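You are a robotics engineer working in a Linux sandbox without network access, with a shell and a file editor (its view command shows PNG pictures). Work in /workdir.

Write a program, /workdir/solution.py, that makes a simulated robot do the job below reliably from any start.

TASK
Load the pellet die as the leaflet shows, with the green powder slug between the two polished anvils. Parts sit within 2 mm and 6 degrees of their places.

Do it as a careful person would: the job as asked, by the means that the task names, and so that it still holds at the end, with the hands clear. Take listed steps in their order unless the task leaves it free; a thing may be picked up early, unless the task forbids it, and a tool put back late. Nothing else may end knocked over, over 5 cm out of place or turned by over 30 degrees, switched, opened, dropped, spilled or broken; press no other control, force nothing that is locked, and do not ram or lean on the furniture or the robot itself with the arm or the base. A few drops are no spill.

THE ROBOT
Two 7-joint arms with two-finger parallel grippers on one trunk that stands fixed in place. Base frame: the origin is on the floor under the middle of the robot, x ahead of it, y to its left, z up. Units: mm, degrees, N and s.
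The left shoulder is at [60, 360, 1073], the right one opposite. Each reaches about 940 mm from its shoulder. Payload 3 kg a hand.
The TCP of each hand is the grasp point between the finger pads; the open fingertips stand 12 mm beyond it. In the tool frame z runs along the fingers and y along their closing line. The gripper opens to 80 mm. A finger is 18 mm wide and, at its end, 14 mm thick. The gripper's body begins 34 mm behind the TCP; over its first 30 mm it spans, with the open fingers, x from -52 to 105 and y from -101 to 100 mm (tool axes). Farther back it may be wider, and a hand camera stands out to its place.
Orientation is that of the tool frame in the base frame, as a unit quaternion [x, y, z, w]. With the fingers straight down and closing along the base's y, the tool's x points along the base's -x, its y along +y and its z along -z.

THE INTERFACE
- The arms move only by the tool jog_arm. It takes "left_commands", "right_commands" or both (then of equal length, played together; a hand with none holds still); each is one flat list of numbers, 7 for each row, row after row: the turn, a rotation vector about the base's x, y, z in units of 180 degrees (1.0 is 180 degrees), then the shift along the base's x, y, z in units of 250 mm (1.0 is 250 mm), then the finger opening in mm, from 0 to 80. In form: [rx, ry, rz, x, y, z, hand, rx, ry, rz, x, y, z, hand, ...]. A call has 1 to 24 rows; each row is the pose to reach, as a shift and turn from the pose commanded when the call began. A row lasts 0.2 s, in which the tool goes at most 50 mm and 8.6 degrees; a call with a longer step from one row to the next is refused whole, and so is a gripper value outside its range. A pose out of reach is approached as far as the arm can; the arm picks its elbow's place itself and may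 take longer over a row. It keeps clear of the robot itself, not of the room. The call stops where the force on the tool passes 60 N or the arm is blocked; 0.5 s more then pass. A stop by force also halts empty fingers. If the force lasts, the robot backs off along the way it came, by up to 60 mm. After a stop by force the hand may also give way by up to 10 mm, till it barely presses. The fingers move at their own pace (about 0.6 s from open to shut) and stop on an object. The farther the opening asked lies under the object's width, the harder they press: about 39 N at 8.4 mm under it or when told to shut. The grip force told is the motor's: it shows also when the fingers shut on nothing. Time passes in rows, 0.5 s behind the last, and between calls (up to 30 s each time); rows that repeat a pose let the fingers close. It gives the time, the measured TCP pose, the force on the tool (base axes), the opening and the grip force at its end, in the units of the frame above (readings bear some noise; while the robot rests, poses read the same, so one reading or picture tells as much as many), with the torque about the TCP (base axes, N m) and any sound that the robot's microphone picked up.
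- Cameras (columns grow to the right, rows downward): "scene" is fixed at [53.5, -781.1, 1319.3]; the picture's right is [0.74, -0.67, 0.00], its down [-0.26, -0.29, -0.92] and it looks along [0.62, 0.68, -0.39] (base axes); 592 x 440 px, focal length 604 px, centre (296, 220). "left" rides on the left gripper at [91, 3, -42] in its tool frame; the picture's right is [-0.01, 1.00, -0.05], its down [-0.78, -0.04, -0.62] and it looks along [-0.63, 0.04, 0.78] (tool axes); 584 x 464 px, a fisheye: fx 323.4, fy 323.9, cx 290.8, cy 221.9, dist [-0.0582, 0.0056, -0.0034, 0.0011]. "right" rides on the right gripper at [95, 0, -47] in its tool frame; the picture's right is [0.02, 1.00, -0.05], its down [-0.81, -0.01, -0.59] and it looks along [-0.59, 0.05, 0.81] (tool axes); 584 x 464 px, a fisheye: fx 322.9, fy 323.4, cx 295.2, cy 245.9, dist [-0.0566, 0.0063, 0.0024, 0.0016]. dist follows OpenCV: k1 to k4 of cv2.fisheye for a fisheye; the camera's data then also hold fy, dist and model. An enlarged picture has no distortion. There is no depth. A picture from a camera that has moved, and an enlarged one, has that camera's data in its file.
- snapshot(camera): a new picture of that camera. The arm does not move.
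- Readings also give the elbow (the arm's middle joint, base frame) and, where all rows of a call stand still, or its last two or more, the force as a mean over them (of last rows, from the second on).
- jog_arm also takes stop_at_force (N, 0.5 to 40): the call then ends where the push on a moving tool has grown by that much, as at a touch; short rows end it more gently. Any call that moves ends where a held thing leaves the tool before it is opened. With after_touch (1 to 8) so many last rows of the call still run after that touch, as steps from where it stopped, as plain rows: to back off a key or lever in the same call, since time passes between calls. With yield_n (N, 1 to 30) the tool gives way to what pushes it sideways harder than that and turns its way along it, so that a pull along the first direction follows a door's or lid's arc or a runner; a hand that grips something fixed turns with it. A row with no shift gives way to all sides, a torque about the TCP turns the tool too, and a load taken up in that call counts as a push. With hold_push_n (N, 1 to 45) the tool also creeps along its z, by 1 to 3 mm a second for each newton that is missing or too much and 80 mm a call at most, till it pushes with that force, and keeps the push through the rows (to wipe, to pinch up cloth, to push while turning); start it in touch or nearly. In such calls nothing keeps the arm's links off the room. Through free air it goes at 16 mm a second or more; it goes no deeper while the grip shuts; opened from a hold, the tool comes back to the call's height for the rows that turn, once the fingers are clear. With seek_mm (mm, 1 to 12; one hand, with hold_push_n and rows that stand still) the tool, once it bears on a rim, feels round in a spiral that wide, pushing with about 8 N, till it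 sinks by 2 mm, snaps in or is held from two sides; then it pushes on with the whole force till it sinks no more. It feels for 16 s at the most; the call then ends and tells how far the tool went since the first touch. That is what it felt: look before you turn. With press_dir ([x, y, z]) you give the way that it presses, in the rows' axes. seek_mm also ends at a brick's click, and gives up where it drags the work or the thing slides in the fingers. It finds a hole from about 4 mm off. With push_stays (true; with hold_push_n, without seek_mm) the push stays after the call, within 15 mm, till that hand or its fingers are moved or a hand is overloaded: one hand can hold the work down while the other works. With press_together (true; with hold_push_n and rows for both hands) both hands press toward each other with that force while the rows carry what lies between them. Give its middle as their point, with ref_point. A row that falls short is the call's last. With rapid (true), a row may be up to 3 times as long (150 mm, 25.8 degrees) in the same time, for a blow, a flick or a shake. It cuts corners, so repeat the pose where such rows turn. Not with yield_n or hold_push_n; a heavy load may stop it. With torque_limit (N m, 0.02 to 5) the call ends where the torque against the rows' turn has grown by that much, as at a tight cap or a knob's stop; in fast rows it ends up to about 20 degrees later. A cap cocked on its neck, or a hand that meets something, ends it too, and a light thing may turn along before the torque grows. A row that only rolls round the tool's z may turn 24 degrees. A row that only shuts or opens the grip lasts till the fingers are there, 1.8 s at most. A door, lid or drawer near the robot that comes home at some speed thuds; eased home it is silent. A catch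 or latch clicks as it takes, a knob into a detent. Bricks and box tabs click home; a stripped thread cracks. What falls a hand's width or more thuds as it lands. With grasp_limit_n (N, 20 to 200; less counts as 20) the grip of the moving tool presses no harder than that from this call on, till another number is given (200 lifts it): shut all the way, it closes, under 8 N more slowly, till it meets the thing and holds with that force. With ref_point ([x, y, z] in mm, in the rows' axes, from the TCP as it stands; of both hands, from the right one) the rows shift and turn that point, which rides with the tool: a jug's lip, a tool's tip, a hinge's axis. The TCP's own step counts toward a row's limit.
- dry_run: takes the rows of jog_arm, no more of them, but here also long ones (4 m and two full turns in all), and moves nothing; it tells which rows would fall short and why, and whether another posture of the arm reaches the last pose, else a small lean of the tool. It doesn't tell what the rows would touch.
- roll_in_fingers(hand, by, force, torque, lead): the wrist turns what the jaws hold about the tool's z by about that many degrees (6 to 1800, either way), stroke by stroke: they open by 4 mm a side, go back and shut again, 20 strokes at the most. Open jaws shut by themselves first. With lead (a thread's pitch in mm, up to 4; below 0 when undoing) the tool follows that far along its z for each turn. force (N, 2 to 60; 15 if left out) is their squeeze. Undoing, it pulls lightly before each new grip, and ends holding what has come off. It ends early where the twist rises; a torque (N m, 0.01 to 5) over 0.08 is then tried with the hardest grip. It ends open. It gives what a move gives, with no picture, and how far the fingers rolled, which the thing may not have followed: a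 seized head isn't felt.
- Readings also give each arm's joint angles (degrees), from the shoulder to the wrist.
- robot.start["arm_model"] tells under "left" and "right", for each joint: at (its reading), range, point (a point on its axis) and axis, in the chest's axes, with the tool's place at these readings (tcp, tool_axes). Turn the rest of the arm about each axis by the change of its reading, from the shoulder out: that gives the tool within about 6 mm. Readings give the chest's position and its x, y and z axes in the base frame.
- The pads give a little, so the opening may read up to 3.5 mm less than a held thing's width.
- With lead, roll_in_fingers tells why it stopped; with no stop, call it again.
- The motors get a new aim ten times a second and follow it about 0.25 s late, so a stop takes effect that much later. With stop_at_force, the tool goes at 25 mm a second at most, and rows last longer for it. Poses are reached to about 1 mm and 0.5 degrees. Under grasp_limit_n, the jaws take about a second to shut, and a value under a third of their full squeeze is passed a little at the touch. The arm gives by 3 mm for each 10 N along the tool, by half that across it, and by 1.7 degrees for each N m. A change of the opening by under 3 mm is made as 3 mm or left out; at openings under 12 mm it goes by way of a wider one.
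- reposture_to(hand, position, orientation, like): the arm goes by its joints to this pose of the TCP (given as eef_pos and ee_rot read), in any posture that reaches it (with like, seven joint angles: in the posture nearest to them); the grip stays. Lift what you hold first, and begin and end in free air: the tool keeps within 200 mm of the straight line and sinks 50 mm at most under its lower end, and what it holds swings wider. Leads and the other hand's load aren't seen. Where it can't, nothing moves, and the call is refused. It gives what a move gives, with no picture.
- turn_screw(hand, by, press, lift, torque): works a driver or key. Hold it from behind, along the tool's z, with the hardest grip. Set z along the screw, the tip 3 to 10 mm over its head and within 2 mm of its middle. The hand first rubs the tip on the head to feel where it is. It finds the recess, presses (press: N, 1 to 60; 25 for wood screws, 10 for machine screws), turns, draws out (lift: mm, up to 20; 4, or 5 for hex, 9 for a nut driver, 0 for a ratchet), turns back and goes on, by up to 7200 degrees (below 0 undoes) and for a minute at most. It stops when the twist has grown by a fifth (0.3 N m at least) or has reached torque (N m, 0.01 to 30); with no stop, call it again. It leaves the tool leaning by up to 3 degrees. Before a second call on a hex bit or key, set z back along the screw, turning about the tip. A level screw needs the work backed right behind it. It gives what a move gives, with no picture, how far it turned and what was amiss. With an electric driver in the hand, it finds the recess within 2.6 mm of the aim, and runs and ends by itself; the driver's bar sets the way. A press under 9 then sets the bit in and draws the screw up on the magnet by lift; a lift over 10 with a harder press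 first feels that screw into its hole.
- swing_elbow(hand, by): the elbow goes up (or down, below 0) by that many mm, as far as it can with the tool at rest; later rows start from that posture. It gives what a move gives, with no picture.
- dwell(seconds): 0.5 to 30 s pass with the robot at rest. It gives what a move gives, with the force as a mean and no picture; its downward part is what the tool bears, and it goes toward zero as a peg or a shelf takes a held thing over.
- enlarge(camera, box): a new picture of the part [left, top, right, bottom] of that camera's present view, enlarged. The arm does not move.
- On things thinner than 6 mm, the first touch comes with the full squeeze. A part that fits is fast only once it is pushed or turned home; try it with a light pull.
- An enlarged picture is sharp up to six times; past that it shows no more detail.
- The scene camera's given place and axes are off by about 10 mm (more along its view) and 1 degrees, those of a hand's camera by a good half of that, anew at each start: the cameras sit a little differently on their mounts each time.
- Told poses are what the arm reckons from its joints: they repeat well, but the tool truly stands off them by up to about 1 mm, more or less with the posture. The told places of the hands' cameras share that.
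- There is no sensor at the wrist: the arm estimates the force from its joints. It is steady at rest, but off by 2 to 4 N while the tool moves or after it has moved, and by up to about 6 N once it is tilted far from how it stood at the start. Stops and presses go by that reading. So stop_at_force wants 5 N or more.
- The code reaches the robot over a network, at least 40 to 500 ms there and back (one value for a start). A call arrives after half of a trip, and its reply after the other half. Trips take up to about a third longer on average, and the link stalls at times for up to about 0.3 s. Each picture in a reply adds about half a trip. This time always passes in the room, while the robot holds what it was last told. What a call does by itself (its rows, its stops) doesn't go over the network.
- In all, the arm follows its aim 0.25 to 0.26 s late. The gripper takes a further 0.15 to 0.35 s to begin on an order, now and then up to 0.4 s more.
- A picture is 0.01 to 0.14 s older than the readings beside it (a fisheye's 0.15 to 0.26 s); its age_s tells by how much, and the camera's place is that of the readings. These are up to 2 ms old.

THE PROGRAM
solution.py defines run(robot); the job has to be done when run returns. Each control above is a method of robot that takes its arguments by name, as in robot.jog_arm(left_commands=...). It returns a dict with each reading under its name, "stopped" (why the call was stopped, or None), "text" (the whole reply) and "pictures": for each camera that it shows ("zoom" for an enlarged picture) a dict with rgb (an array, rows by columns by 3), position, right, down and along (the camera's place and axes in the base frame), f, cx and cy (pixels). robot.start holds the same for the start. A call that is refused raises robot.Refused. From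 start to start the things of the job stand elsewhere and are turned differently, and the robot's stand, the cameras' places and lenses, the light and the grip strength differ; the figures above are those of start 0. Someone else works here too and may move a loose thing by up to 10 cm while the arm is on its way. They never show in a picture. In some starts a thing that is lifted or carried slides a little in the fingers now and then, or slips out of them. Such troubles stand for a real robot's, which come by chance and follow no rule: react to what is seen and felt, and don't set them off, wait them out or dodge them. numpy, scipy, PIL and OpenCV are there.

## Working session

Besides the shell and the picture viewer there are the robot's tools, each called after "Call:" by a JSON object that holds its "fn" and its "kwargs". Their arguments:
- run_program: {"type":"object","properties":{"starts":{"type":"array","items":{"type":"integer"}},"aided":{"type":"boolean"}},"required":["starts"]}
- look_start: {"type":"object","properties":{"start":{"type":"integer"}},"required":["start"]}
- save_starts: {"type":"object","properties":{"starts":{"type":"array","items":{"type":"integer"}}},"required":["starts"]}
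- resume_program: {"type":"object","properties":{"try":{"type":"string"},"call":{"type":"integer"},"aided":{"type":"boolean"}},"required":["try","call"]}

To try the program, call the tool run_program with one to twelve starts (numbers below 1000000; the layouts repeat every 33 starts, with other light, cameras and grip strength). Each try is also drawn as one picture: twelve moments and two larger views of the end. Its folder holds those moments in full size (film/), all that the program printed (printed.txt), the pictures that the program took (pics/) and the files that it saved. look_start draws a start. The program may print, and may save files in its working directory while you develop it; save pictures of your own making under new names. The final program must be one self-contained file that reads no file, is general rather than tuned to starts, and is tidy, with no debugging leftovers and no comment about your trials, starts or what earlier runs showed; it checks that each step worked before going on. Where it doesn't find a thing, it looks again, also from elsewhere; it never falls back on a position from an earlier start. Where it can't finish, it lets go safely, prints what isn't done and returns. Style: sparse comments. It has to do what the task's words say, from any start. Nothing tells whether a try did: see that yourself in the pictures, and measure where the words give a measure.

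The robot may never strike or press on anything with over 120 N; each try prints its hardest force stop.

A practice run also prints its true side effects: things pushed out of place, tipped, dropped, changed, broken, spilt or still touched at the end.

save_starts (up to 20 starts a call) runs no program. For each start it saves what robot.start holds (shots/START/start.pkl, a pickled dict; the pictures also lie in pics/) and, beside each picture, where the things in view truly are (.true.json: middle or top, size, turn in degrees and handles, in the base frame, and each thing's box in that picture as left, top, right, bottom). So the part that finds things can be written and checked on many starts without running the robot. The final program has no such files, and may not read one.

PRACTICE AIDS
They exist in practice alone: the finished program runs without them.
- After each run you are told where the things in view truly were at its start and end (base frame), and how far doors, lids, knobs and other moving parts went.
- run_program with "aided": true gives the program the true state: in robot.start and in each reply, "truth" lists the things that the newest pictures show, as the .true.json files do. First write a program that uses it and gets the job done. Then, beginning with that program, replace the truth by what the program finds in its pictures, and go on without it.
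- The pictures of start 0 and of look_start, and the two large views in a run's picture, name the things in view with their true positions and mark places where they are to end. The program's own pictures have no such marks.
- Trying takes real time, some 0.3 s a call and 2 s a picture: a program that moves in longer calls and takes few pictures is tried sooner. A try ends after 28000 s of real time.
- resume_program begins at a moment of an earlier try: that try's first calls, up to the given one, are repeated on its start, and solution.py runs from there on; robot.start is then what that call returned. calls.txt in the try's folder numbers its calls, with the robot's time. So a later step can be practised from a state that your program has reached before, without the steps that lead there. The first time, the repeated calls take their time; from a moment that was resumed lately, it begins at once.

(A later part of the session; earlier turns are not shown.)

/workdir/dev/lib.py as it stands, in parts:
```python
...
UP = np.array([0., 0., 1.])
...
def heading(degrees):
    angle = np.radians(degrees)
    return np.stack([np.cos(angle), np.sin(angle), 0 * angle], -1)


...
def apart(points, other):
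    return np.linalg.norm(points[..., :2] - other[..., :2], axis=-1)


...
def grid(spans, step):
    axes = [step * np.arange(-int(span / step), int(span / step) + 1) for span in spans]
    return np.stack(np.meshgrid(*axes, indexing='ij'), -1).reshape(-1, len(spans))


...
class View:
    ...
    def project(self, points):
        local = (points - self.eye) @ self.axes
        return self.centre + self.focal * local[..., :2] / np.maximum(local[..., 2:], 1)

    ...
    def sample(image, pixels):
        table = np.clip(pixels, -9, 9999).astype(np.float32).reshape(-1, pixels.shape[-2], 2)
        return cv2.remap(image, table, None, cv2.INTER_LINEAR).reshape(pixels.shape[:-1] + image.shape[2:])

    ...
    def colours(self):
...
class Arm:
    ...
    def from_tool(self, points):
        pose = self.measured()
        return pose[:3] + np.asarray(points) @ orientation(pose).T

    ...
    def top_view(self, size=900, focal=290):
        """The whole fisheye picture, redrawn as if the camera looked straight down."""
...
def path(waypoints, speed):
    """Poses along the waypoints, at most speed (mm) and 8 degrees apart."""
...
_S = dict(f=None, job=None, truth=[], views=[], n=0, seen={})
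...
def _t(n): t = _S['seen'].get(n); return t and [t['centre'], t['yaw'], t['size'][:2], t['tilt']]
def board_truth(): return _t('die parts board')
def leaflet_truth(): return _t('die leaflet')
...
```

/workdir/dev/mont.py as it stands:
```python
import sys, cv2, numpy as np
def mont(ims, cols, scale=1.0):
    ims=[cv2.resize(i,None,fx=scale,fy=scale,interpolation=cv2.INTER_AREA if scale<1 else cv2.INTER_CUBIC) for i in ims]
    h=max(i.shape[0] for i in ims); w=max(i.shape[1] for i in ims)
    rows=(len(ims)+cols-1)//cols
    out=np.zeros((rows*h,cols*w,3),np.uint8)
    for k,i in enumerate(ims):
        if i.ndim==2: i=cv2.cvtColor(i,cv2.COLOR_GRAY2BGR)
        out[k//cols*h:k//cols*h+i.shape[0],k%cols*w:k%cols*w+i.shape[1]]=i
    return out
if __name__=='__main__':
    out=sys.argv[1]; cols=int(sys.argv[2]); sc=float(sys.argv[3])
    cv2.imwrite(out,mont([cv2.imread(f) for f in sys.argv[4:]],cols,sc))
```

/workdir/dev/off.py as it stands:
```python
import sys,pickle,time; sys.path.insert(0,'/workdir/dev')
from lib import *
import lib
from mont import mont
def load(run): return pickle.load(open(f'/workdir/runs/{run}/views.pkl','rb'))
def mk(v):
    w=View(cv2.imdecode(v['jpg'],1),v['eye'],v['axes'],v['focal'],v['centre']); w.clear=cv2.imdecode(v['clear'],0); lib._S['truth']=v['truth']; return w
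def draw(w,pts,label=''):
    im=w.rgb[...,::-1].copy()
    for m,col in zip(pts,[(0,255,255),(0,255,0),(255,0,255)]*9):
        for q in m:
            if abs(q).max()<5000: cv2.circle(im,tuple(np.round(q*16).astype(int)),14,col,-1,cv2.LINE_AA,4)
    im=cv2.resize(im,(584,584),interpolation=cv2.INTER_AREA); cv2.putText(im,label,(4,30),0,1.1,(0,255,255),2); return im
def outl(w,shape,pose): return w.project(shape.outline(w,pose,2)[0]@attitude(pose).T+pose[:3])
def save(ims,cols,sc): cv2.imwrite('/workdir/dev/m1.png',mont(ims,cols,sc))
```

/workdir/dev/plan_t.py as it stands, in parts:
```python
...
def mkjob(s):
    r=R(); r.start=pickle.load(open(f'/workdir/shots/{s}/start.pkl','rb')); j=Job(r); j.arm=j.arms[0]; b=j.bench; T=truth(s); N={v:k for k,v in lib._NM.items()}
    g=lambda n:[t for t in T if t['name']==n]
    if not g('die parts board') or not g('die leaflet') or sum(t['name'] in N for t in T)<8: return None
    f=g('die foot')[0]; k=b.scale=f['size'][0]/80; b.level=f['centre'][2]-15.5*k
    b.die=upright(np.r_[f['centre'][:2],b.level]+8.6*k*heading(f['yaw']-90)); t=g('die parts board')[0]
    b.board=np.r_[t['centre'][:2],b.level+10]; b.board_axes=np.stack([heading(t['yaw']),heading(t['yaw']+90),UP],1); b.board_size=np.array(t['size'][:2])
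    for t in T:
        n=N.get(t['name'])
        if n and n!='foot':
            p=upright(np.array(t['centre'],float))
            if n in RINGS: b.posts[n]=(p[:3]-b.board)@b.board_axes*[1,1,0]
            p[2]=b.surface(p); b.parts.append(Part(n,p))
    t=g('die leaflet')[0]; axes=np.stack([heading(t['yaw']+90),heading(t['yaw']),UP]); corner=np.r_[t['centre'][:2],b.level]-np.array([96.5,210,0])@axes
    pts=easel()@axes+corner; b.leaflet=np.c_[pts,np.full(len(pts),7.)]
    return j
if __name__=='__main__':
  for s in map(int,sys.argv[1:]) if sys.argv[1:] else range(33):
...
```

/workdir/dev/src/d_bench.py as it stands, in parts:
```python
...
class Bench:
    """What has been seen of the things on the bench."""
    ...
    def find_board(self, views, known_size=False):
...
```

```bash
cd /workdir; for s in 109 112 113 120 130; do echo == $s; ls -la --time-style=full-iso runs/060_start$s | cut -c24-120; tail -3 runs/060_start$s/printed.txt | cut -c1-200; tail -2 runs/060_start$s/calls.txt 2>/dev/null | cut -c1-200; done; free -m; df -h /workdir | tail -1; du -sh runs
```

```text
== 109

ent    4096 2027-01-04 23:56:02.865686011 +0000 .
ent    4096 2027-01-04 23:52:01.929675849 +0000 ..
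ent    1522 1970-01-01 00:00:00.000000000 +0000 calls.txt
ent    4096 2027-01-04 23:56:02.845686010 +0000 film
ent 1557577 1970-01-01 00:00:00.000000000 +0000 film.png
ent    6584 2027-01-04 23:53:41.521680049 +0000 out.txt
ent    4096 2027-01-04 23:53:37.403528240 +0000 pics
ent       0 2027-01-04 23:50:32.412969025 +0000 printed.txt
ent   88099 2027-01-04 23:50:32.075622953 +0000 solution.py
83 127.9 s jog_arm
84 130.4 s jog_arm
== 112

ent    4096 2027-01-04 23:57:32.361758645 +0000 .
ent    4096 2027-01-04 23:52:01.929675849 +0000 ..
ent    2196 1970-01-01 00:00:00.000000000 +0000 calls.txt
ent    4096 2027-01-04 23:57:32.297689783 +0000 film
ent 1644480 1970-01-01 00:00:00.000000000 +0000 film.png
ent   10234 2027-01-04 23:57:16.049689098 +0000 out.txt
ent    4096 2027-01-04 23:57:11.673688913 +0000 pics
ent     109 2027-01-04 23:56:04.201686067 +0000 printed.txt
ent   88099 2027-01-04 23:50:31.806912141 +0000 solution.py
Trying again: the hand did not get to its place.
Trying again: the large ring lies otherwise than it seemed.
117 218.9 s jog_arm
118 223.6 s snapshot
== 113

ent  4096 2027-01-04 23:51:24.825674284 +0000 .
ent  4096 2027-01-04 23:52:01.929675849 +0000 ..
ent 12288 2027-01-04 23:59:07.909693816 +0000 .link
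ent 11428 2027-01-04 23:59:04.025693652 +0000 out.txt
ent  4096 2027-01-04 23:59:07.905693816 +0000 pics
ent   630 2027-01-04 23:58:59.137693446 +0000 printed.txt
ent 88099 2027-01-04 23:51:23.889017653 +0000 solution.py
Trying again: the parts board was not found.
Trying again: the parts board was not found.
Trying again: the parts board was not found.
== 120

ent    4096 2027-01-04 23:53:23.609679294 +0000 .
ent    4096 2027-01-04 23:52:01.929675849 +0000 ..
ent     731 1970-01-01 00:00:00.000000000 +0000 calls.txt
ent    4096 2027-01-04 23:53:23.241679278 +0000 film
ent 1397183 1970-01-01 00:00:00.000000000 +0000 film.png
ent    3047 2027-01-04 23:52:06.177676028 +0000 out.txt
ent    4096 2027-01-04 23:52:04.799552774 +0000 pics
ent       0 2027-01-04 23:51:11.370665639 +0000 printed.txt
ent   88099 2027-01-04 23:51:11.040983723 +0000 solution.py
40 53.3 s jog_arm
41 53.5 s snapshot
== 130

ent  4096 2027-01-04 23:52:03.189675902 +0000 .
ent  4096 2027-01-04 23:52:01.929675849 +0000 ..
ent 12288 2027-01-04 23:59:06.829693770 +0000 .link
ent 12477 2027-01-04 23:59:07.129693783 +0000 out.txt
ent  4096 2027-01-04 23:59:06.825693770 +0000 pics
ent    50 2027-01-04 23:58:07.877691284 +0000 printed.txt
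ent 88099 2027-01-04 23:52:01.935931876 +0000 solution.py
Trying again: the anvil is not where it was seen.
               total        used        free      shared  buff/cache   available
Mem:            3984         346        3542          13         331        3638
Swap:              0           0           0
/dev/vda        252G  9.0G   73G  12% /
7.4G	runs
```

```bash
cd /workdir && head -12 runs/060_start113/out.txt | cut -c1-250; ls runs/060_start113/pics | head -20; grep -n -A14 "PLAN" runs/060_start112/out.txt | cut -c1-230 | head -60
```

```text
0 #-1 route [542.6 -253.7 1148.1 180.0 0.0 0.0] [360.0 -400.1 1203.0 180.0 0.0 0.0] gap 99.00 7 [418.5 -353.2 1203.0] 1148.1 1203.0 0 [5.6 -11.9 6.3 120.4 1.4 71.4 11.3]
9 #-1 mount left [-1.9 -3.7 4.6 0.6 0.2 0.2] 0.909
9 #-1 route [573.1 149.2 1093.6 180.1 0.1 -0.0] [560.0 150.0 1200.0 180.0 0.0 0.0] gap 99.00 7 [573.1 149.2 1200.0] 1093.6 1200.0 0 [17.9 0.3 4.4 114.8 0.0 65.0 22.4]
14 #0 route [560.0 150.0 1200.0 180.0 0.0 0.0] [400.0 0.0 1200.0 180.0 0.0 0.0] gap 99.00 7 [454.7 51.3 1200.0] 1200.0 1200.0 0 [17.8 -3.7 4.8 104.0 0.3 79.9 22.6]
18 #1 route [400.0 0.0 1200.0 180.0 0.0 0.0] [600.0 -50.0 1200.0 180.0 0.0 0.0] gap 99.00 7 [527.2 -31.8 1200.0] 1200.0 1200.0 0 [27.0 -12.8 17.6 113.2 3.9 79.2 43.5]
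24 #1 settle miss [-0.3 0.7 0.7 0.1 0.1 -0.0]
25 #1 settle miss [-0.1 -0.9 -0.6 0.1 0.1 -0.1]
26 #2 route [600.0 -50.0 1200.0 180.0 0.0 0.0] [560.0 330.0 1200.0 180.0 0.0 0.0] gap 99.00 7 [567.9 255.4 1200.0] 1200.0 1200.0 0 [26.2 24.9 15.5 66.1 -6.5 89.8 40.5]
31 #2 settle miss [0.1 0.0 -1.3 0.1 0.1 -0.0]
32 #3 SETBACK the parts board was not found
32 #3 route [560.0 330.0 1200.0 180.0 0.0 0.0] [560.0 150.0 1200.0 180.0 0.0 0.0] gap 99.00 7 [560.0 225.0 1200.0] 1200.0 1200.0 0 [4.3 -11.0 -0.8 112.0 -0.2 79.1 3.6]
36 #4 route [560.0 150.0 1200.0 180.0 0.0 0.0] [400.0 0.0 1200.0 180.0 0.0 0.0] gap 99.00 7 [454.7 51.3 1200.0] 1200.0 1200.0 0 [12.2 -3.8 10.2 104.0 0.7 79.9 22.3]
000_left.json
000_left.png
000_right.json
000_right.png
000_scene.json
000_scene.png
005_zoom.json
005_zoom.png
006_zoom.json
006_zoom.png
008_zoom.json
008_zoom.png
009_zoom.json
009_zoom.png
013_left.json
013_left.png
017_left.json
017_left.png
023_left.json
023_left.png
41:73 #13 PLAN large ring 9.12 left [718.9 140.2 866.5 13.6 14.6] lean 0 yaws 60.73 105.7 -19.71 [750.9 -31.2 860.0 0.0 0.0]
42-73 #13 route [716.4 142.2 915.6 221.2 0.0 0.0] [703.1 148.5 911.8 60.7 0.0 0.0] gap 16.83 7 [716.4 142.2 911.8] 915.6 915.6 0 [18.8 34.4 -0.6 92.5 0.5 53.1 59.3]
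43-85 #13 settle miss [-0.9 -0.0 -0.1 0.2 0.1 0.1]
44-86 #14 inspect large ring [718.7 140.2 866.3 13.6 14.3] share 0.922 moved [-0.1 -0.0 -0.2] ERR[0.3 -0.3 -0.4] tilt 20 yaw -152
45-88 #14 settle miss [0.4 0.1 -0.8 0.2 0.1 0.1]
46-94 #14 gripped 6.80 40.20 6.61
47-96 #15 load large ring share 0.828 True moved [-1.6 2.1 0.0 13.7 15.4] 6.80 40.10 ERR[-0.0 -0.7 -0.1] tilt 21 yaw -150
48-96 #15 route [703.0 148.5 904.2 60.7 0.0 0.0] [733.7 -36.8 905.7 105.7 0.0 0.0] gap 14.63 7 [721.4 37.2 905.7] 920.0 920.0 0 [-5.9 36.6 28.3 96.0 -20.9 52.8 -88.5]
49-100 #15 STOP stopped in row 8 (left hand): the held thing left the tool; the comman [723.9 24.7 921.4 105.7 0.1 0.1] aim [733.7 -36.8 905.7 105.7 0.0 0.0] [-2.10 0.500 -1.300] 4.00 6.10 [12.7 46.3 20.3 73.9 -16.4 62.8 -39.6]
50-100 #16 load large ring share 0.190 True moved [0.8 1.2 2.6 0.4 0.2] 4.00 6.10 ERR[20.0 -16.5 9.8] tilt 80 yaw -78
51-100 #16 route [723.9 24.7 921.4 105.7 0.1 0.1] [733.7 -36.8 905.7 105.7 0.0 0.0] gap 16.00 7 [723.9 24.7 905.7] 921.4 921.4 0 [12.7 46.3 20.3 73.9 -16.4 62.8 -39.6]
52-109 #16 settle miss [0.0 -0.2 1.6 0.0 0.2 0.1]
53-110 #16 settle miss [-0.1 -1.6 0.9 0.0 0.2 -0.0]
54-112 #16 settle miss [0.5 0.5 1.6 0.0 0.0 0.0]
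55-112 #16 SETBACK the hand did not get to its place
--
91:160 #22 PLAN large ring 8.63 left [727.6 149.3 866.1 -2.4 19.2] lean 0 yaws 101.7 99.19 -19.71 [733.2 2.2 860.0 0.0 0.0]
92-160 #22 route [725.2 -10.5 1065.0 179.3 0.0 0.0] [710.3 145.6 911.4 101.7 0.0 0.0] gap 18.12 7 [717.4 70.9 911.4] 1065.0 1065.0 0 [23.6 45.4 10.4 52.1 -7.5 82.9 31.1]
93-176 #22 settle miss [-0.2 -0.1 0.7 0.0 -0.2 0.3]
94-177 #22 settle miss [-0.1 -0.1 -0.9 0.0 -0.2 0.3]
95-178 #23 inspect large ring [729.1 150.2 866.5 -2.3 18.9] share 0.937 moved [1.5 0.9 0.3] ERR[0.9 -0.7 -0.2] tilt 19 yaw -132
96-186 #23 gripped 7.00 37.50 6.61
97-188 #24 load large ring share 0.851 True moved [-1.9 -0.7 -0.2 -2.2 18.2] 7.00 38.00 ERR[0.4 -0.6 -0.1] tilt 19 yaw -133
98-188 #24 route [711.7 146.5 904.3 101.7 0.0 0.0] [715.0 -0.7 904.2 99.2 0.0 0.0] gap 7.69 7 [713.3 74.3 904.2] 920.0 920.0 0 [0.4 36.5 21.0 93.7 -15.2 52.7 -51.4]
99-194 #25 load large ring share 0.840 True moved [-0.4 -0.2 0.1 -1.3 18.1] 7.00 37.60 ERR[0.3 -0.4 -0.1] tilt 19 yaw -136
100-198 #25 STOP stopped in row 14 (left hand): the force on the tool changed by as muc [714.3 -1.5 884.9 99.2 -0.2 -0.3] aim [713.8 -0.9 873.6 99.2 0.0 0.0] [-2.00 0.200 0.400] 7.00 38.00 [14.5 49.7 20.6 73.9 -18.2 59.3 -43.1]
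101-205 #25 clings 4.40 0.100
102-205 #25 route [714.6 -0.5 920.2 99.2 0.0 0.0] [712.6 -19.8 1065.0 211.3 0.0 0.0] gap 33.28 7 [714.6 -0.5 1065.0] 920.2 1065.0 0 [14.5 47.4 21.1 72.3 -17.3 63.8 -43.7]
103-212 #25 settle miss [-0.9 0.7 0.4 0.1 0.3 0.4]
104-213 #25 settle miss [0.8 -0.5 0.2 0.1 0.3 0.4]
105-215 #26 route [712.6 -19.8 1065.0 211.3 0.0 0.0] [726.7 95.0 1065.0 219.9 0.0 0.0] gap 99.00 7 [717.5 20.6 1065.0] 1065.0 1065.0 0 [28.7 42.4 2.3 56.6 -1.1 80.8 61.9]
```

View /workdir/dev/m1.png

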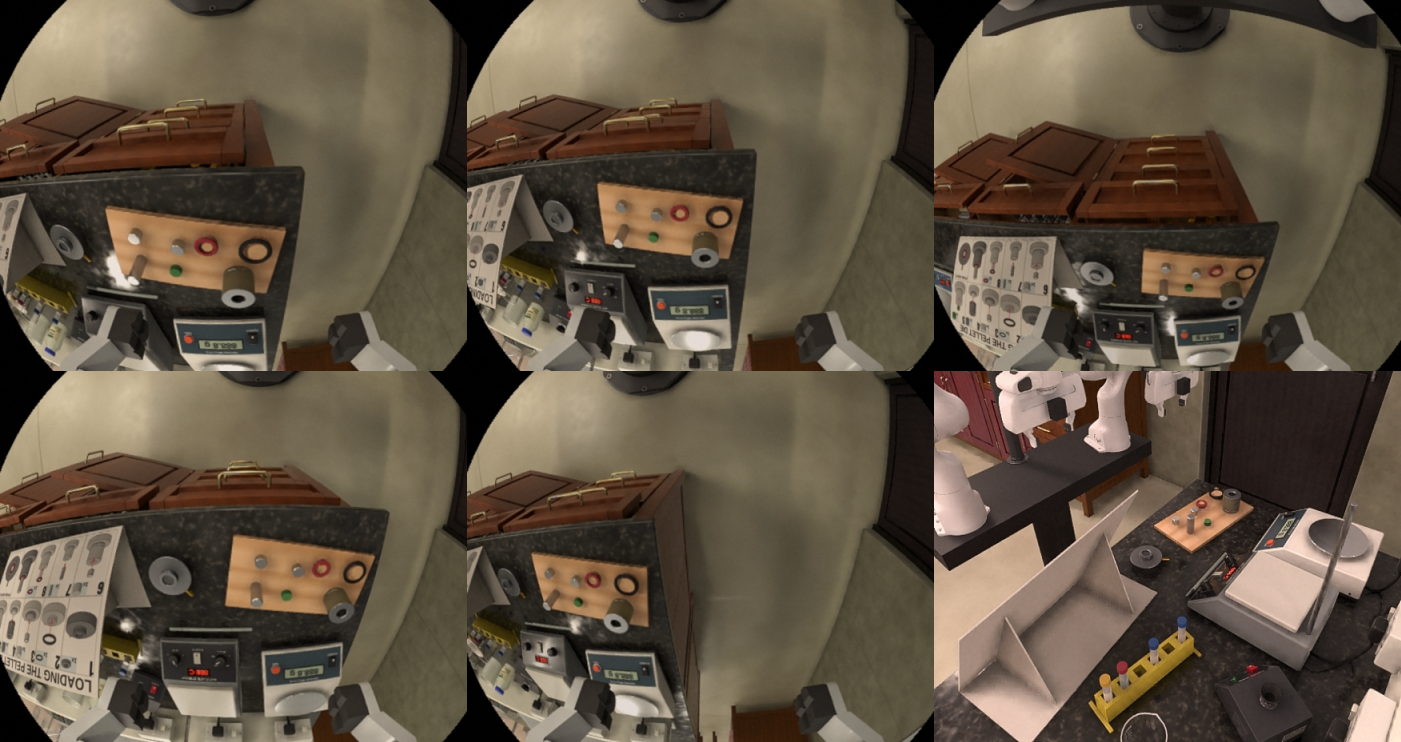

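Call:
{"fn": "save_starts", "kwargs": {"starts": [113,201,202,203,204,205,206,207,208,209,210,211,212,213,214,215,216,217,218,219]}}

```text
shots/113: start.pkl, pics/000_scene.true.json, pics/000_right.true.json, pics/000_left.true.json
shots/201: start.pkl, pics/000_scene.true.json, pics/000_right.true.json, pics/000_left.true.json
shots/202: start.pkl, pics/000_scene.true.json, pics/000_right.true.json, pics/000_left.true.json
shots/203: start.pkl, pics/000_scene.true.json, pics/000_right.true.json, pics/000_left.true.json
shots/204: start.pkl, pics/000_scene.true.json, pics/000_right.true.json, pics/000_left.true.json
shots/205: start.pkl, pics/000_scene.true.json, pics/000_right.true.json, pics/000_left.true.json
shots/206: start.pkl, pics/000_scene.true.json, pics/000_right.true.json, pics/000_left.true.json
shots/207: start.pkl, pics/000_scene.true.json, pics/000_right.true.json, pics/000_left.true.json
shots/208: start.pkl, pics/000_scene.true.json, pics/000_right.true.json, pics/000_left.true.json
shots/209: start.pkl, pics/000_scene.true.json, pics/000_right.true.json, pics/000_left.true.json
shots/210: start.pkl, pics/000_scene.true.json, pics/000_right.true.json, pics/000_left.true.json
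shots/211: start.pkl, pics/000_scene.true.json, pics/000_right.true.json, pics/000_left.true.json
shots/212: start.pkl, pics/000_scene.true.json, pics/000_right.true.json, pics/000_left.true.json
shots/213: start.pkl, pics/000_scene.true.json, pics/000_right.true.json, pics/000_left.true.json
shots/214: start.pkl, pics/000_scene.true.json, pics/000_right.true.json, pics/000_left.true.json
shots/215: start.pkl, pics/000_scene.true.json, pics/000_right.true.json, pics/000_left.true.json
shots/216: start.pkl, pics/000_scene.true.json, pics/000_right.true.json, pics/000_left.true.json
shots/217: start.pkl, pics/000_scene.true.json, pics/000_right.true.json, pics/000_left.true.json
shots/218: start.pkl, pics/000_scene.true.json, pics/000_right.true.json, pics/000_left.true.json
shots/219: start.pkl, pics/000_scene.true.json, pics/000_right.true.json, pics/000_left.true.json
```

```bash
cd /workdir && ls shots | sort -n | tr '\n' ' '; ls shots/113 shots/113/pics; python3 -c "
import json
for t in json.load(open('shots/113/pics/000_left.true.json'))[:3] if isinstance(json.load(open('shots/113/pics/000_left.true.json')),list) else [str(json.load(open('shots/113/pics/000_left.true.json')))[:900]]: print(t)"; grep -n "colours\[" dev/src/*.py | cut -c1-170
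```

```text
0 1 2 3 4 5 6 7 8 9 10 11 12 13 14 15 16 17 18 19 20 21 22 23 24 25 26 27 28 29 30 31 32 33 34 35 113 201 202 203 204 205 206 207 208 209 210 211 212 213 214 215 216 217 218 219 shots/113:
pics
start.pkl

shots/113/pics:
000_left.json
000_left.png
000_left.true.json
000_right.json
000_right.png
000_right.true.json
000_scene.json
000_scene.png
000_scene.true.json
{'time_s': 0.0, 'things': [{'name': 'die foot', 'centre': [765.0, -175.0, 859.0], 'size': [85.0, 104.0, 33.0], 'yaw': -51.0, 'tilt': 0, 'foot_top_z': [843.0, 876.0], 'box': [61, 273, 116, 329]}, {'name': 'large seal ring', 'centre': [738.0, 174.0, 863.0], 'size': [51.0, 51.0, 5.0], 'yaw': -18.0, 'tilt': 0, 'foot_top_z': [861.0, 866.0], 'box': [299, 299, 341, 330]}, {'name': 'polished anvil', 'centre': [737.0, 56.0, 861.0], 'size': [21.0, 21.0, 17.0], 'yaw': 28.0, 'tilt': 0, 'foot_top_z': [853.0, 870.0], 'box': [213, 298, 233, 320]}, {'name': 'die barrel', 'centre': [807.0, 150.0, 878.0], 'size': [53.0, 53.0, 51.0], 'yaw': -12.0, 'tilt': 0, 'foot_top_z': [853.0, 904.0], 'box': [276, 332, 320, 385]}, {'name': 'green powder slug', 'centre': [796.0, 43.0, 859.0], 'size': [21.0, 21.0, 13.0], 'yaw': 13.0, 'tilt': 0, 'foot_top_z': [853.0, 865.0], 'box': [211, 330, 229, 348]}, {'name': 'polished
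dev/src/b_vision.py:215:        shades = view.sample(view.colours['log'], pixels)
dev/src/b_vision.py:217:        inside, outside = view.sample(view.colours[COLOUR[name]], pixels)
dev/src/d_bench.py:28:    return np.array([view.sample(view.colours['wood'], p) for view, p in zip(views, pixels)]) * seen, seen
dev/src/d_bench.py:176:            right = right + (clear * view.sample(view.colours[COLOUR.get(name, 'steel')], pixels)).sum(1)
dev/src/d_bench.py:275:            differs = np.linalg.norm(new.colours['log'] - old.colours['log'], axis=2) > .3
dev/src/d_bench.py:276:            blots = cv2.GaussianBlur(differs * new.clear * (1 - new.colours['wood']), (0, 0), 7)
dev/src/d_bench.py:303:                    inner, outer = (view.sample(view.colours['grey'], p) for p in pixels)
```

Call:
{"fn": "save_starts", "kwargs": {"starts": [220,221,222,223,224,225,226,227,228,229,230,231,232,233,234,235,236,237,238,239]}}

```text
shots/220: start.pkl, pics/000_scene.true.json, pics/000_right.true.json, pics/000_left.true.json
shots/221: start.pkl, pics/000_scene.true.json, pics/000_right.true.json, pics/000_left.true.json
shots/222: start.pkl, pics/000_scene.true.json, pics/000_right.true.json, pics/000_left.true.json
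shots/223: start.pkl, pics/000_scene.true.json, pics/000_right.true.json, pics/000_left.true.json
shots/224: start.pkl, pics/000_scene.true.json, pics/000_right.true.json, pics/000_left.true.json
shots/225: start.pkl, pics/000_scene.true.json, pics/000_right.true.json, pics/000_left.true.json
shots/226: start.pkl, pics/000_scene.true.json, pics/000_right.true.json, pics/000_left.true.json
shots/227: start.pkl, pics/000_scene.true.json, pics/000_right.true.json, pics/000_left.true.json
shots/228: start.pkl, pics/000_scene.true.json, pics/000_right.true.json, pics/000_left.true.json
shots/229: start.pkl, pics/000_scene.true.json, pics/000_right.true.json, pics/000_left.true.json
shots/230: start.pkl, pics/000_scene.true.json, pics/000_right.true.json, pics/000_left.true.json
shots/231: start.pkl, pics/000_scene.true.json, pics/000_right.true.json, pics/000_left.true.json
shots/232: start.pkl, pics/000_scene.true.json, pics/000_right.true.json, pics/000_left.true.json
shots/233: start.pkl, pics/000_scene.true.json, pics/000_right.true.json, pics/000_left.true.json
shots/234: start.pkl, pics/000_scene.true.json, pics/000_right.true.json, pics/000_left.true.json
shots/235: start.pkl, pics/000_scene.true.json, pics/000_right.true.json, pics/000_left.true.json
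shots/236: start.pkl, pics/000_scene.true.json, pics/000_right.true.json, pics/000_left.true.json
shots/237: start.pkl, pics/000_scene.true.json, pics/000_right.true.json, pics/000_left.true.json
shots/238: start.pkl, pics/000_scene.true.json, pics/000_right.true.json, pics/000_left.true.json
shots/239: start.pkl, pics/000_scene.true.json, pics/000_right.true.json, pics/000_left.true.json
```

Call:
{"fn": "save_starts", "kwargs": {"starts": [240,241,242,243,244,245,246,247,248,249,250,251,252,253,254,255,256,257,258,259]}}

```text
shots/240: start.pkl, pics/000_scene.true.json, pics/000_right.true.json, pics/000_left.true.json
shots/241: start.pkl, pics/000_scene.true.json, pics/000_right.true.json, pics/000_left.true.json
shots/242: start.pkl, pics/000_scene.true.json, pics/000_right.true.json, pics/000_left.true.json
shots/243: start.pkl, pics/000_scene.true.json, pics/000_right.true.json, pics/000_left.true.json
shots/244: start.pkl, pics/000_scene.true.json, pics/000_right.true.json, pics/000_left.true.json
shots/245: start.pkl, pics/000_scene.true.json, pics/000_right.true.json, pics/000_left.true.json
shots/246: start.pkl, pics/000_scene.true.json, pics/000_right.true.json, pics/000_left.true.json
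shots/247: start.pkl, pics/000_scene.true.json, pics/000_right.true.json, pics/000_left.true.json
shots/248: start.pkl, pics/000_scene.true.json, pics/000_right.true.json, pics/000_left.true.json
shots/249: start.pkl, pics/000_scene.true.json, pics/000_right.true.json, pics/000_left.true.json
shots/250: start.pkl, pics/000_scene.true.json, pics/000_right.true.json, pics/000_left.true.json
shots/251: start.pkl, pics/000_scene.true.json, pics/000_right.true.json, pics/000_left.true.json
shots/252: start.pkl, pics/000_scene.true.json, pics/000_right.true.json, pics/000_left.true.json
shots/253: start.pkl, pics/000_scene.true.json, pics/000_right.true.json, pics/000_left.true.json
shots/254: start.pkl, pics/000_scene.true.json, pics/000_right.true.json, pics/000_left.true.json
shots/255: start.pkl, pics/000_scene.true.json, pics/000_right.true.json, pics/000_left.true.json
shots/256: start.pkl, pics/000_scene.true.json, pics/000_right.true.json, pics/000_left.true.json
shots/257: start.pkl, pics/000_scene.true.json, pics/000_right.true.json, pics/000_left.true.json
shots/258: start.pkl, pics/000_scene.true.json, pics/000_right.true.json, pics/000_left.true.json
shots/259: start.pkl, pics/000_scene.true.json, pics/000_right.true.json, pics/000_left.true.json
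```

Call:
{"fn": "save_starts", "kwargs": {"starts": [260,261,262,263,264,265,266,267,268,269,270,271,272,273,274,275,276,277,278,279]}}

```text
shots/260: start.pkl, pics/000_scene.true.json, pics/000_right.true.json, pics/000_left.true.json
shots/261: start.pkl, pics/000_scene.true.json, pics/000_right.true.json, pics/000_left.true.json
shots/262: start.pkl, pics/000_scene.true.json, pics/000_right.true.json, pics/000_left.true.json
shots/263: start.pkl, pics/000_scene.true.json, pics/000_right.true.json, pics/000_left.true.json
shots/264: start.pkl, pics/000_scene.true.json, pics/000_right.true.json, pics/000_left.true.json
shots/265: start.pkl, pics/000_scene.true.json, pics/000_right.true.json, pics/000_left.true.json
shots/266: start.pkl, pics/000_scene.true.json, pics/000_right.true.json, pics/000_left.true.json
shots/267: start.pkl, pics/000_scene.true.json, pics/000_right.true.json, pics/000_left.true.json
shots/268: start.pkl, pics/000_scene.true.json, pics/000_right.true.json, pics/000_left.true.json
shots/269: start.pkl, pics/000_scene.true.json, pics/000_right.true.json, pics/000_left.true.json
shots/270: start.pkl, pics/000_scene.true.json, pics/000_right.true.json, pics/000_left.true.json
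shots/271: start.pkl, pics/000_scene.true.json, pics/000_right.true.json, pics/000_left.true.json
shots/272: start.pkl, pics/000_scene.true.json, pics/000_right.true.json, pics/000_left.true.json
shots/273: start.pkl, pics/000_scene.true.json, pics/000_right.true.json, pics/000_left.true.json
shots/274: start.pkl, pics/000_scene.true.json, pics/000_right.true.json, pics/000_left.true.json
shots/275: start.pkl, pics/000_scene.true.json, pics/000_right.true.json, pics/000_left.true.json
shots/276: start.pkl, pics/000_scene.true.json, pics/000_right.true.json, pics/000_left.true.json
shots/277: start.pkl, pics/000_scene.true.json, pics/000_right.true.json, pics/000_left.true.json
shots/278: start.pkl, pics/000_scene.true.json, pics/000_right.true.json, pics/000_left.true.json
shots/279: start.pkl, pics/000_scene.true.json, pics/000_right.true.json, pics/000_left.true.json
```

Call:
{"fn": "save_starts", "kwargs": {"starts": [280,281,282,283,284,285,286,287,288,289,290,291,292,293,294,295,296,297,298,299]}}

```text
shots/280: start.pkl, pics/000_scene.true.json, pics/000_right.true.json, pics/000_left.true.json
shots/281: start.pkl, pics/000_scene.true.json, pics/000_right.true.json, pics/000_left.true.json
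shots/282: start.pkl, pics/000_scene.true.json, pics/000_right.true.json, pics/000_left.true.json
shots/283: start.pkl, pics/000_scene.true.json, pics/000_right.true.json, pics/000_left.true.json
shots/284: start.pkl, pics/000_scene.true.json, pics/000_right.true.json, pics/000_left.true.json
shots/285: start.pkl, pics/000_scene.true.json, pics/000_right.true.json, pics/000_left.true.json
shots/286: start.pkl, pics/000_scene.true.json, pics/000_right.true.json, pics/000_left.true.json
shots/287: start.pkl, pics/000_scene.true.json, pics/000_right.true.json, pics/000_left.true.json
shots/288: start.pkl, pics/000_scene.true.json, pics/000_right.true.json, pics/000_left.true.json
shots/289: start.pkl, pics/000_scene.true.json, pics/000_right.true.json, pics/000_left.true.json
shots/290: start.pkl, pics/000_scene.true.json, pics/000_right.true.json, pics/000_left.true.json
shots/291: start.pkl, pics/000_scene.true.json, pics/000_right.true.json, pics/000_left.true.json
shots/292: start.pkl, pics/000_scene.true.json, pics/000_right.true.json, pics/000_left.true.json
shots/293: start.pkl, pics/000_scene.true.json, pics/000_right.true.json, pics/000_left.true.json
shots/294: start.pkl, pics/000_scene.true.json, pics/000_right.true.json, pics/000_left.true.json
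shots/295: start.pkl, pics/000_scene.true.json, pics/000_right.true.json, pics/000_left.true.json
shots/296: start.pkl, pics/000_scene.true.json, pics/000_right.true.json, pics/000_left.true.json
shots/297: start.pkl, pics/000_scene.true.json, pics/000_right.true.json, pics/000_left.true.json
shots/298: start.pkl, pics/000_scene.true.json, pics/000_right.true.json, pics/000_left.true.json
shots/299: start.pkl, pics/000_scene.true.json, pics/000_right.true.json, pics/000_left.true.json
```

```bash
cd /workdir/dev && cat > col.py <<'E'
from off import *
import glob,json,io,os
def start_view(s,side='left'):
    st=pickle.load(open(f'/workdir/shots/{s}/start.pkl','rb'))
    class R:
        start=st
        def snapshot(self,camera): return st
    T=[t for c in (side,'left','right','scene') for t in json.load(open(f'/workdir/shots/{s}/pics/000_{c}.true.json'))['things']]
    lib._S['f']=io.StringIO(); lib.record=lambda *a:None
    arm=Arm(R(),side); return arm,arm.top_view(),T
STARTS=sorted(int(os.path.basename(d)) for d in glob.glob('/workdir/shots/*'))
def first(T,n): return next((t for t in T if t['name']==n),None)
if __name__=='__main__':
    ims=[]
    for s in STARTS:
        if s<100: continue
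        arm,v,T=start_view(s); t=first(T,'die parts board')
        ax=np.stack([heading(t['yaw']),heading(t['yaw']+90),UP],1)
        cells=grid((225,105,0),2.5).reshape(181,85,3)+[50,0,0]
        im=v.sample(v.rgb,v.project(cells@ax.T+t['centre']+5*UP)).transpose(1,0,2)[...,::-1].copy()
        b=Bench(); ok=b.find_board([v])
        cv2.putText(im,str(s)+('' if ok and apart(b.board,np.array(t['centre']))<25 and abs(b.board_size-t['size'][:2]).max()<30 else ' X'),(2,12),0,.42,(0,255,255),1); ims.append(im)
    save(ims,10,1)
E
python3 col.py
```

```text
Traceback (most recent call last):
  File "/workdir/dev/col.py", line 18, in <module>
    ax=np.stack([heading(t['yaw']),heading(t['yaw']+90),UP],1)
                         ~^^^^^^^
TypeError: 'NoneType' object is not subscriptable
```

View /workdir/dev/m1.png

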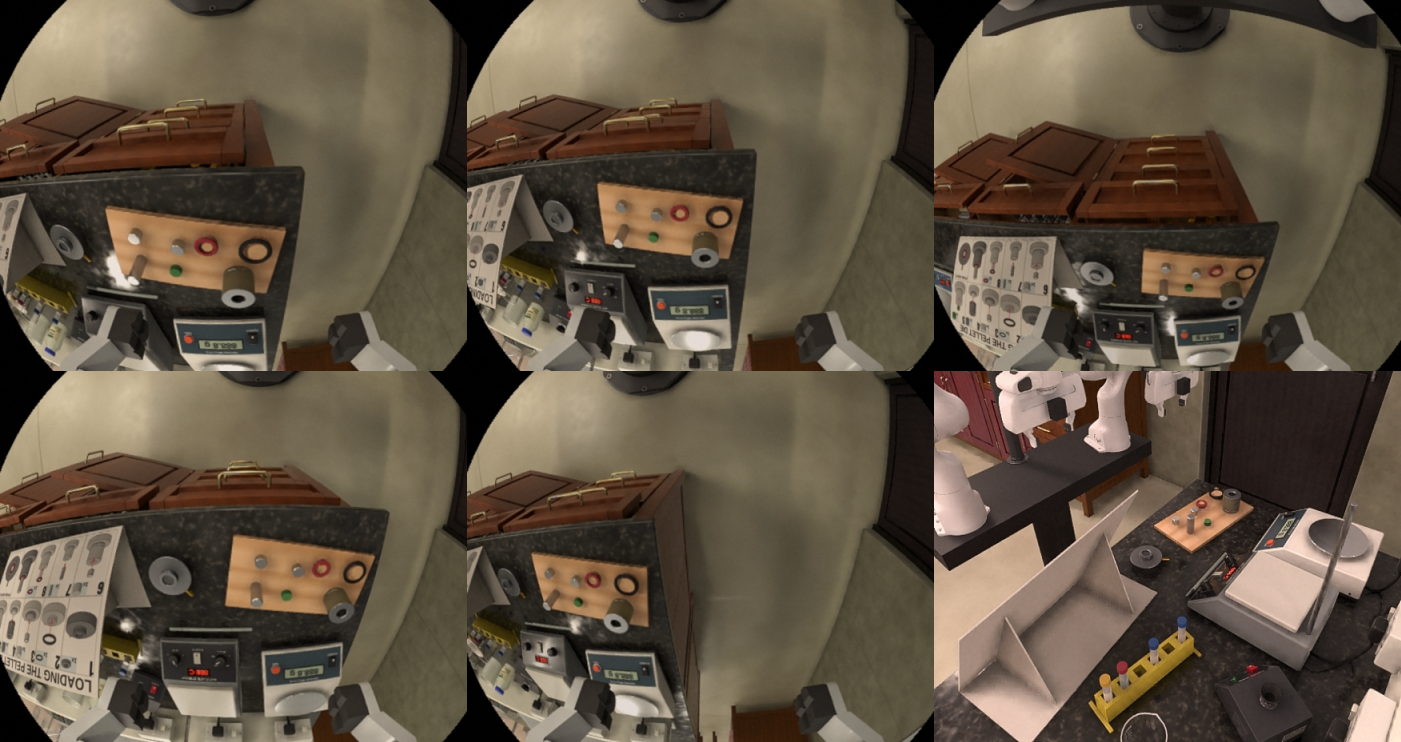

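```bash
cd /workdir/dev && sed -i "s/t=first(T,'die parts board')$/t=first(T,'die parts board')\n        if not t: print('no board',s); continue/" col.py && python3 col.py
```

```text
no board 203
no board 207
no board 235
no board 236
no board 240
no board 249
no board 255
no board 257
no board 274
no board 290
no board 292
```

View /workdir/dev/m1.png

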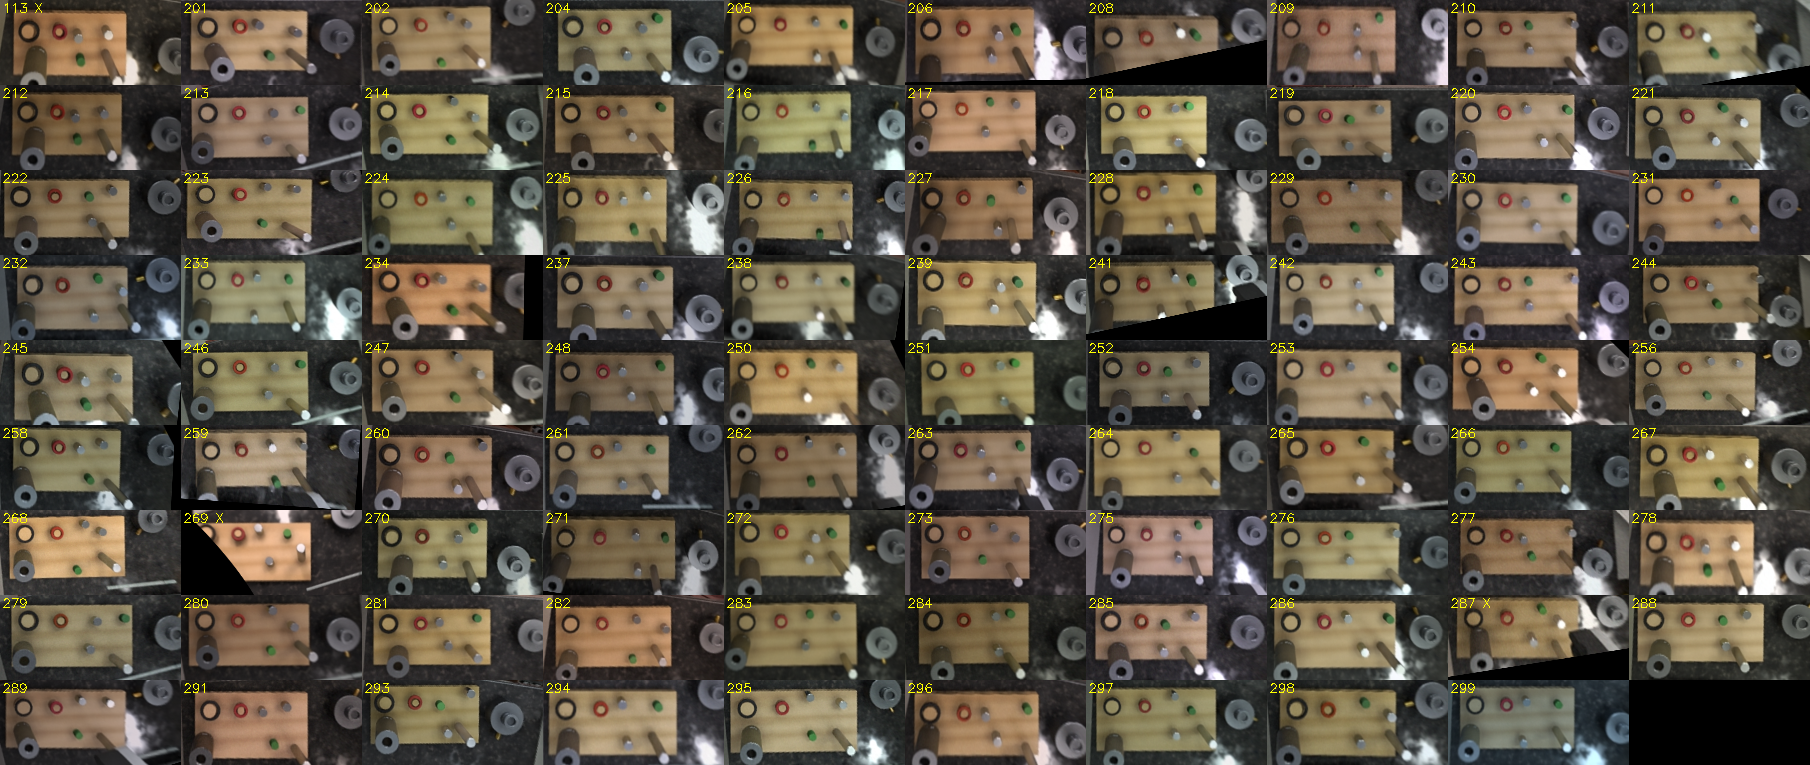

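```bash
cd /workdir/dev && cat > col2.py <<'E'
from col import *
rows=[]
for s in STARTS:
  for side in ('left','right'):
    arm,v,T=start_view(s,side); t=first(T,'die parts board')
    if not t: continue
    ax=np.stack([heading(t['yaw']),heading(t['yaw']+90),UP],1)
    log=v.colours['log']; grey=v.colours['grey']; ch=np.dstack([log[...,0]-log[...,1],log[...,1]-log[...,2]])
    lit=(v.clear>0)&(grey>=np.percentile(grey[v.clear>0],30)); ref=np.median(ch[lit],0); g85=np.percentile(grey[lit],85)
    P=v.project(grid((120,50,0),3)@ax.T+t['centre']+5*UP); ok=v.sample(v.clear,P)>0
    if ok.mean()<.9: continue
    wood=np.median(v.sample(ch,P)[ok],0); wg=np.median(v.sample(grey,P)[ok])/g85; ws=v.sample(v.colours['wood'],P)[ok].mean()
    P2=v.project(grid((150,75,0),1)@ax.T+t['centre']+15*UP); C=v.sample(ch,P2)[v.sample(v.clear,P2)>0]
    o=np.argsort(C[:,0]); green=C[o[:250]].mean(0); red=C[o[-400:]].mean(0)
    # fingers
    F=np.array([[9.5,sg*(40+y),z] for sg in(-1,1) for y,z in ((15,-11),(17,-15),(20,-19))]); f=v.sample(ch,v.project(arm.from_tool(F))); fg=v.sample(grey,v.project(arm.from_tool(F)))
    G=grid((230,110,0),4); G=G[(abs(G[:,0])>175)|(abs(G[:,1])>95)]; P3=v.project(G@ax.T+t['centre']); ok=v.sample(v.clear,P3)>0; bench=np.median(v.sample(ch,P3)[ok],0); bg=np.median(v.sample(grey,P3)[ok])/g85
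    rows.append(np.r_[s,side=='right',ref,wood,green,red,np.median(f,0),bench,wg,bg,ws,np.median(fg)])
R=np.array(rows); np.save('col.npy',R); np.set_printoptions(precision=2)
def st(n,x): print('%-16s'%n,np.percentile(x,[0,1,5,50,95,99,100],axis=0).T.round(2).tolist())
print(len(R))
for rn,r in (('median',R[:,2:4]),('finger',R[:,10:12]),('bench',R[:,12:14]),('wood',R[:,4:6])):
    for n,i in (('wood',4),('green',6),('red',8),('bench',12)): st(n+'-'+rn,R[:,i:i+2]-r)
st('wood grey',R[:,14]); st('bench grey',R[:,15]); st('wood share',R[:,16]); st('finger grey',R[:,17])
print(R[np.argsort(R[:,16])[:8]][:,[0,1,16,14]].tolist())
E
python3 col2.py
```

```text
Traceback (most recent call last):
  File "/workdir/dev/col2.py", line 13, in <module>
    P2=v.project(grid((150,75,0),1)@ax.T+t['centre']+15*UP); C=v.sample(ch,P2)[v.sample(v.clear,P2)>0]
                                                               ~~~~~~~~^^^^^^^
  File "/workdir/dev/lib.py", line 189, in sample
    return cv2.remap(image, table, None, cv2.INTER_LINEAR).reshape(pixels.shape[:-1] + image.shape[2:])
           ~~~~~~~~~^^^^^^^^^^^^^^^^^^^^^^^^^^^^^^^^^^^^^^
cv2.error: OpenCV(4.12.0) /io/opencv/modules/imgproc/src/imgwarp.cpp:1713: error: (-215:Assertion failed) dst.cols < SHRT_MAX && dst.rows < SHRT_MAX && src.cols < SHRT_MAX && src.rows < SHRT_MAX in function 'remap'
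```

```bash
cd /workdir/dev && sed -i 's/P2=v.project(grid((150,75,0),1)@/P2=v.project(grid((150,75,0),1).reshape(301,151,3)@/' col2.py && python3 col2.py
```

```text
200
wood-median      [[0.07, 0.08, 0.09, 0.13, 0.17, 0.18, 0.2], [0.12, 0.12, 0.17, 0.24, 0.34, 0.37, 0.4]]
green-median     [[-0.59, -0.59, -0.56, -0.44, -0.33, -0.21, -0.15], [0.07, 0.23, 0.36, 0.48, 0.61, 0.66, 0.73]]
red-median       [[0.49, 0.53, 0.59, 0.76, 0.96, 1.02, 1.03], [-0.21, -0.15, -0.08, 0.18, 0.53, 0.62, 0.62]]
bench-median     [[-0.04, -0.04, -0.02, -0.01, 0.01, 0.01, 0.01], [-0.09, -0.09, -0.06, -0.04, -0.02, -0.01, 0.0]]
wood-finger      [[-0.03, 0.01, 0.05, 0.14, 0.24, 0.29, 0.32], [0.09, 0.14, 0.17, 0.3, 0.41, 0.46, 0.49]]
green-finger     [[-0.66, -0.59, -0.56, -0.43, -0.28, -0.16, -0.12], [0.1, 0.27, 0.36, 0.53, 0.7, 0.79, 0.81]]
red-finger       [[0.43, 0.54, 0.58, 0.77, 1.01, 1.05, 1.08], [-0.14, -0.13, -0.05, 0.22, 0.6, 0.67, 0.72]]
bench-finger     [[-0.18, -0.11, -0.07, 0.01, 0.08, 0.12, 0.15], [-0.12, -0.1, -0.07, 0.01, 0.1, 0.14, 0.16]]
wood-bench       [[0.07, 0.09, 0.1, 0.14, 0.18, 0.19, 0.22], [0.18, 0.18, 0.21, 0.29, 0.38, 0.4, 0.44]]
green-bench      [[-0.58, -0.57, -0.55, -0.43, -0.32, -0.2, -0.14], [0.09, 0.25, 0.39, 0.53, 0.67, 0.71, 0.75]]
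red-bench        [[0.53, 0.53, 0.6, 0.77, 0.97, 1.03, 1.04], [-0.12, -0.1, -0.03, 0.22, 0.57, 0.66, 0.68]]
bench-bench      [[0.0, 0.0, 0.0, 0.0, 0.0, 0.0, 0.0], [0.0, 0.0, 0.0, 0.0, 0.0, 0.0, 0.0]]
wood-wood        [[0.0, 0.0, 0.0, 0.0, 0.0, 0.0, 0.0], [0.0, 0.0, 0.0, 0.0, 0.0, 0.0, 0.0]]
green-wood       [[-0.76, -0.73, -0.7, -0.57, -0.43, -0.31, -0.27], [-0.14, -0.02, 0.1, 0.24, 0.39, 0.42, 0.42]]
red-wood         [[0.4, 0.41, 0.48, 0.62, 0.85, 0.88, 0.92], [-0.41, -0.36, -0.28, -0.07, 0.22, 0.29, 0.38]]
bench-wood       [[-0.22, -0.19, -0.18, -0.14, -0.1, -0.09, -0.07], [-0.44, -0.4, -0.38, -0.29, -0.21, -0.18, -0.18]]
wood grey        [0.5, 0.54, 0.6, 0.9, 1.06, 1.13, 1.15]
bench grey       [0.18, 0.2, 0.22, 0.36, 0.66, 0.72, 0.72]
wood share       [0.05, 0.72, 0.78, 0.88, 0.93, 0.95, 0.96]
finger grey      [0.0, 0.0, 0.0, 0.0, 0.0, 0.0, 0.0]
[[113.0, 0.0, 0.05257252976298332, 0.9235672950744629], [245.0, 1.0, 0.6763230562210083, 0.5039220452308655], [273.0, 1.0, 0.7199636697769165, 0.5824585556983948], [1.0, 1.0, 0.7535869479179382, 0.53515625], [113.0, 1.0, 0.7569565176963806, 0.6692456603050232], [278.0, 1.0, 0.7647985816001892, 0.6273388266563416], [287.0, 1.0, 0.7662234306335449, 0.5847285985946655], [222.0, 1.0, 0.7700514793395996, 0.5873437523841858]]
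```

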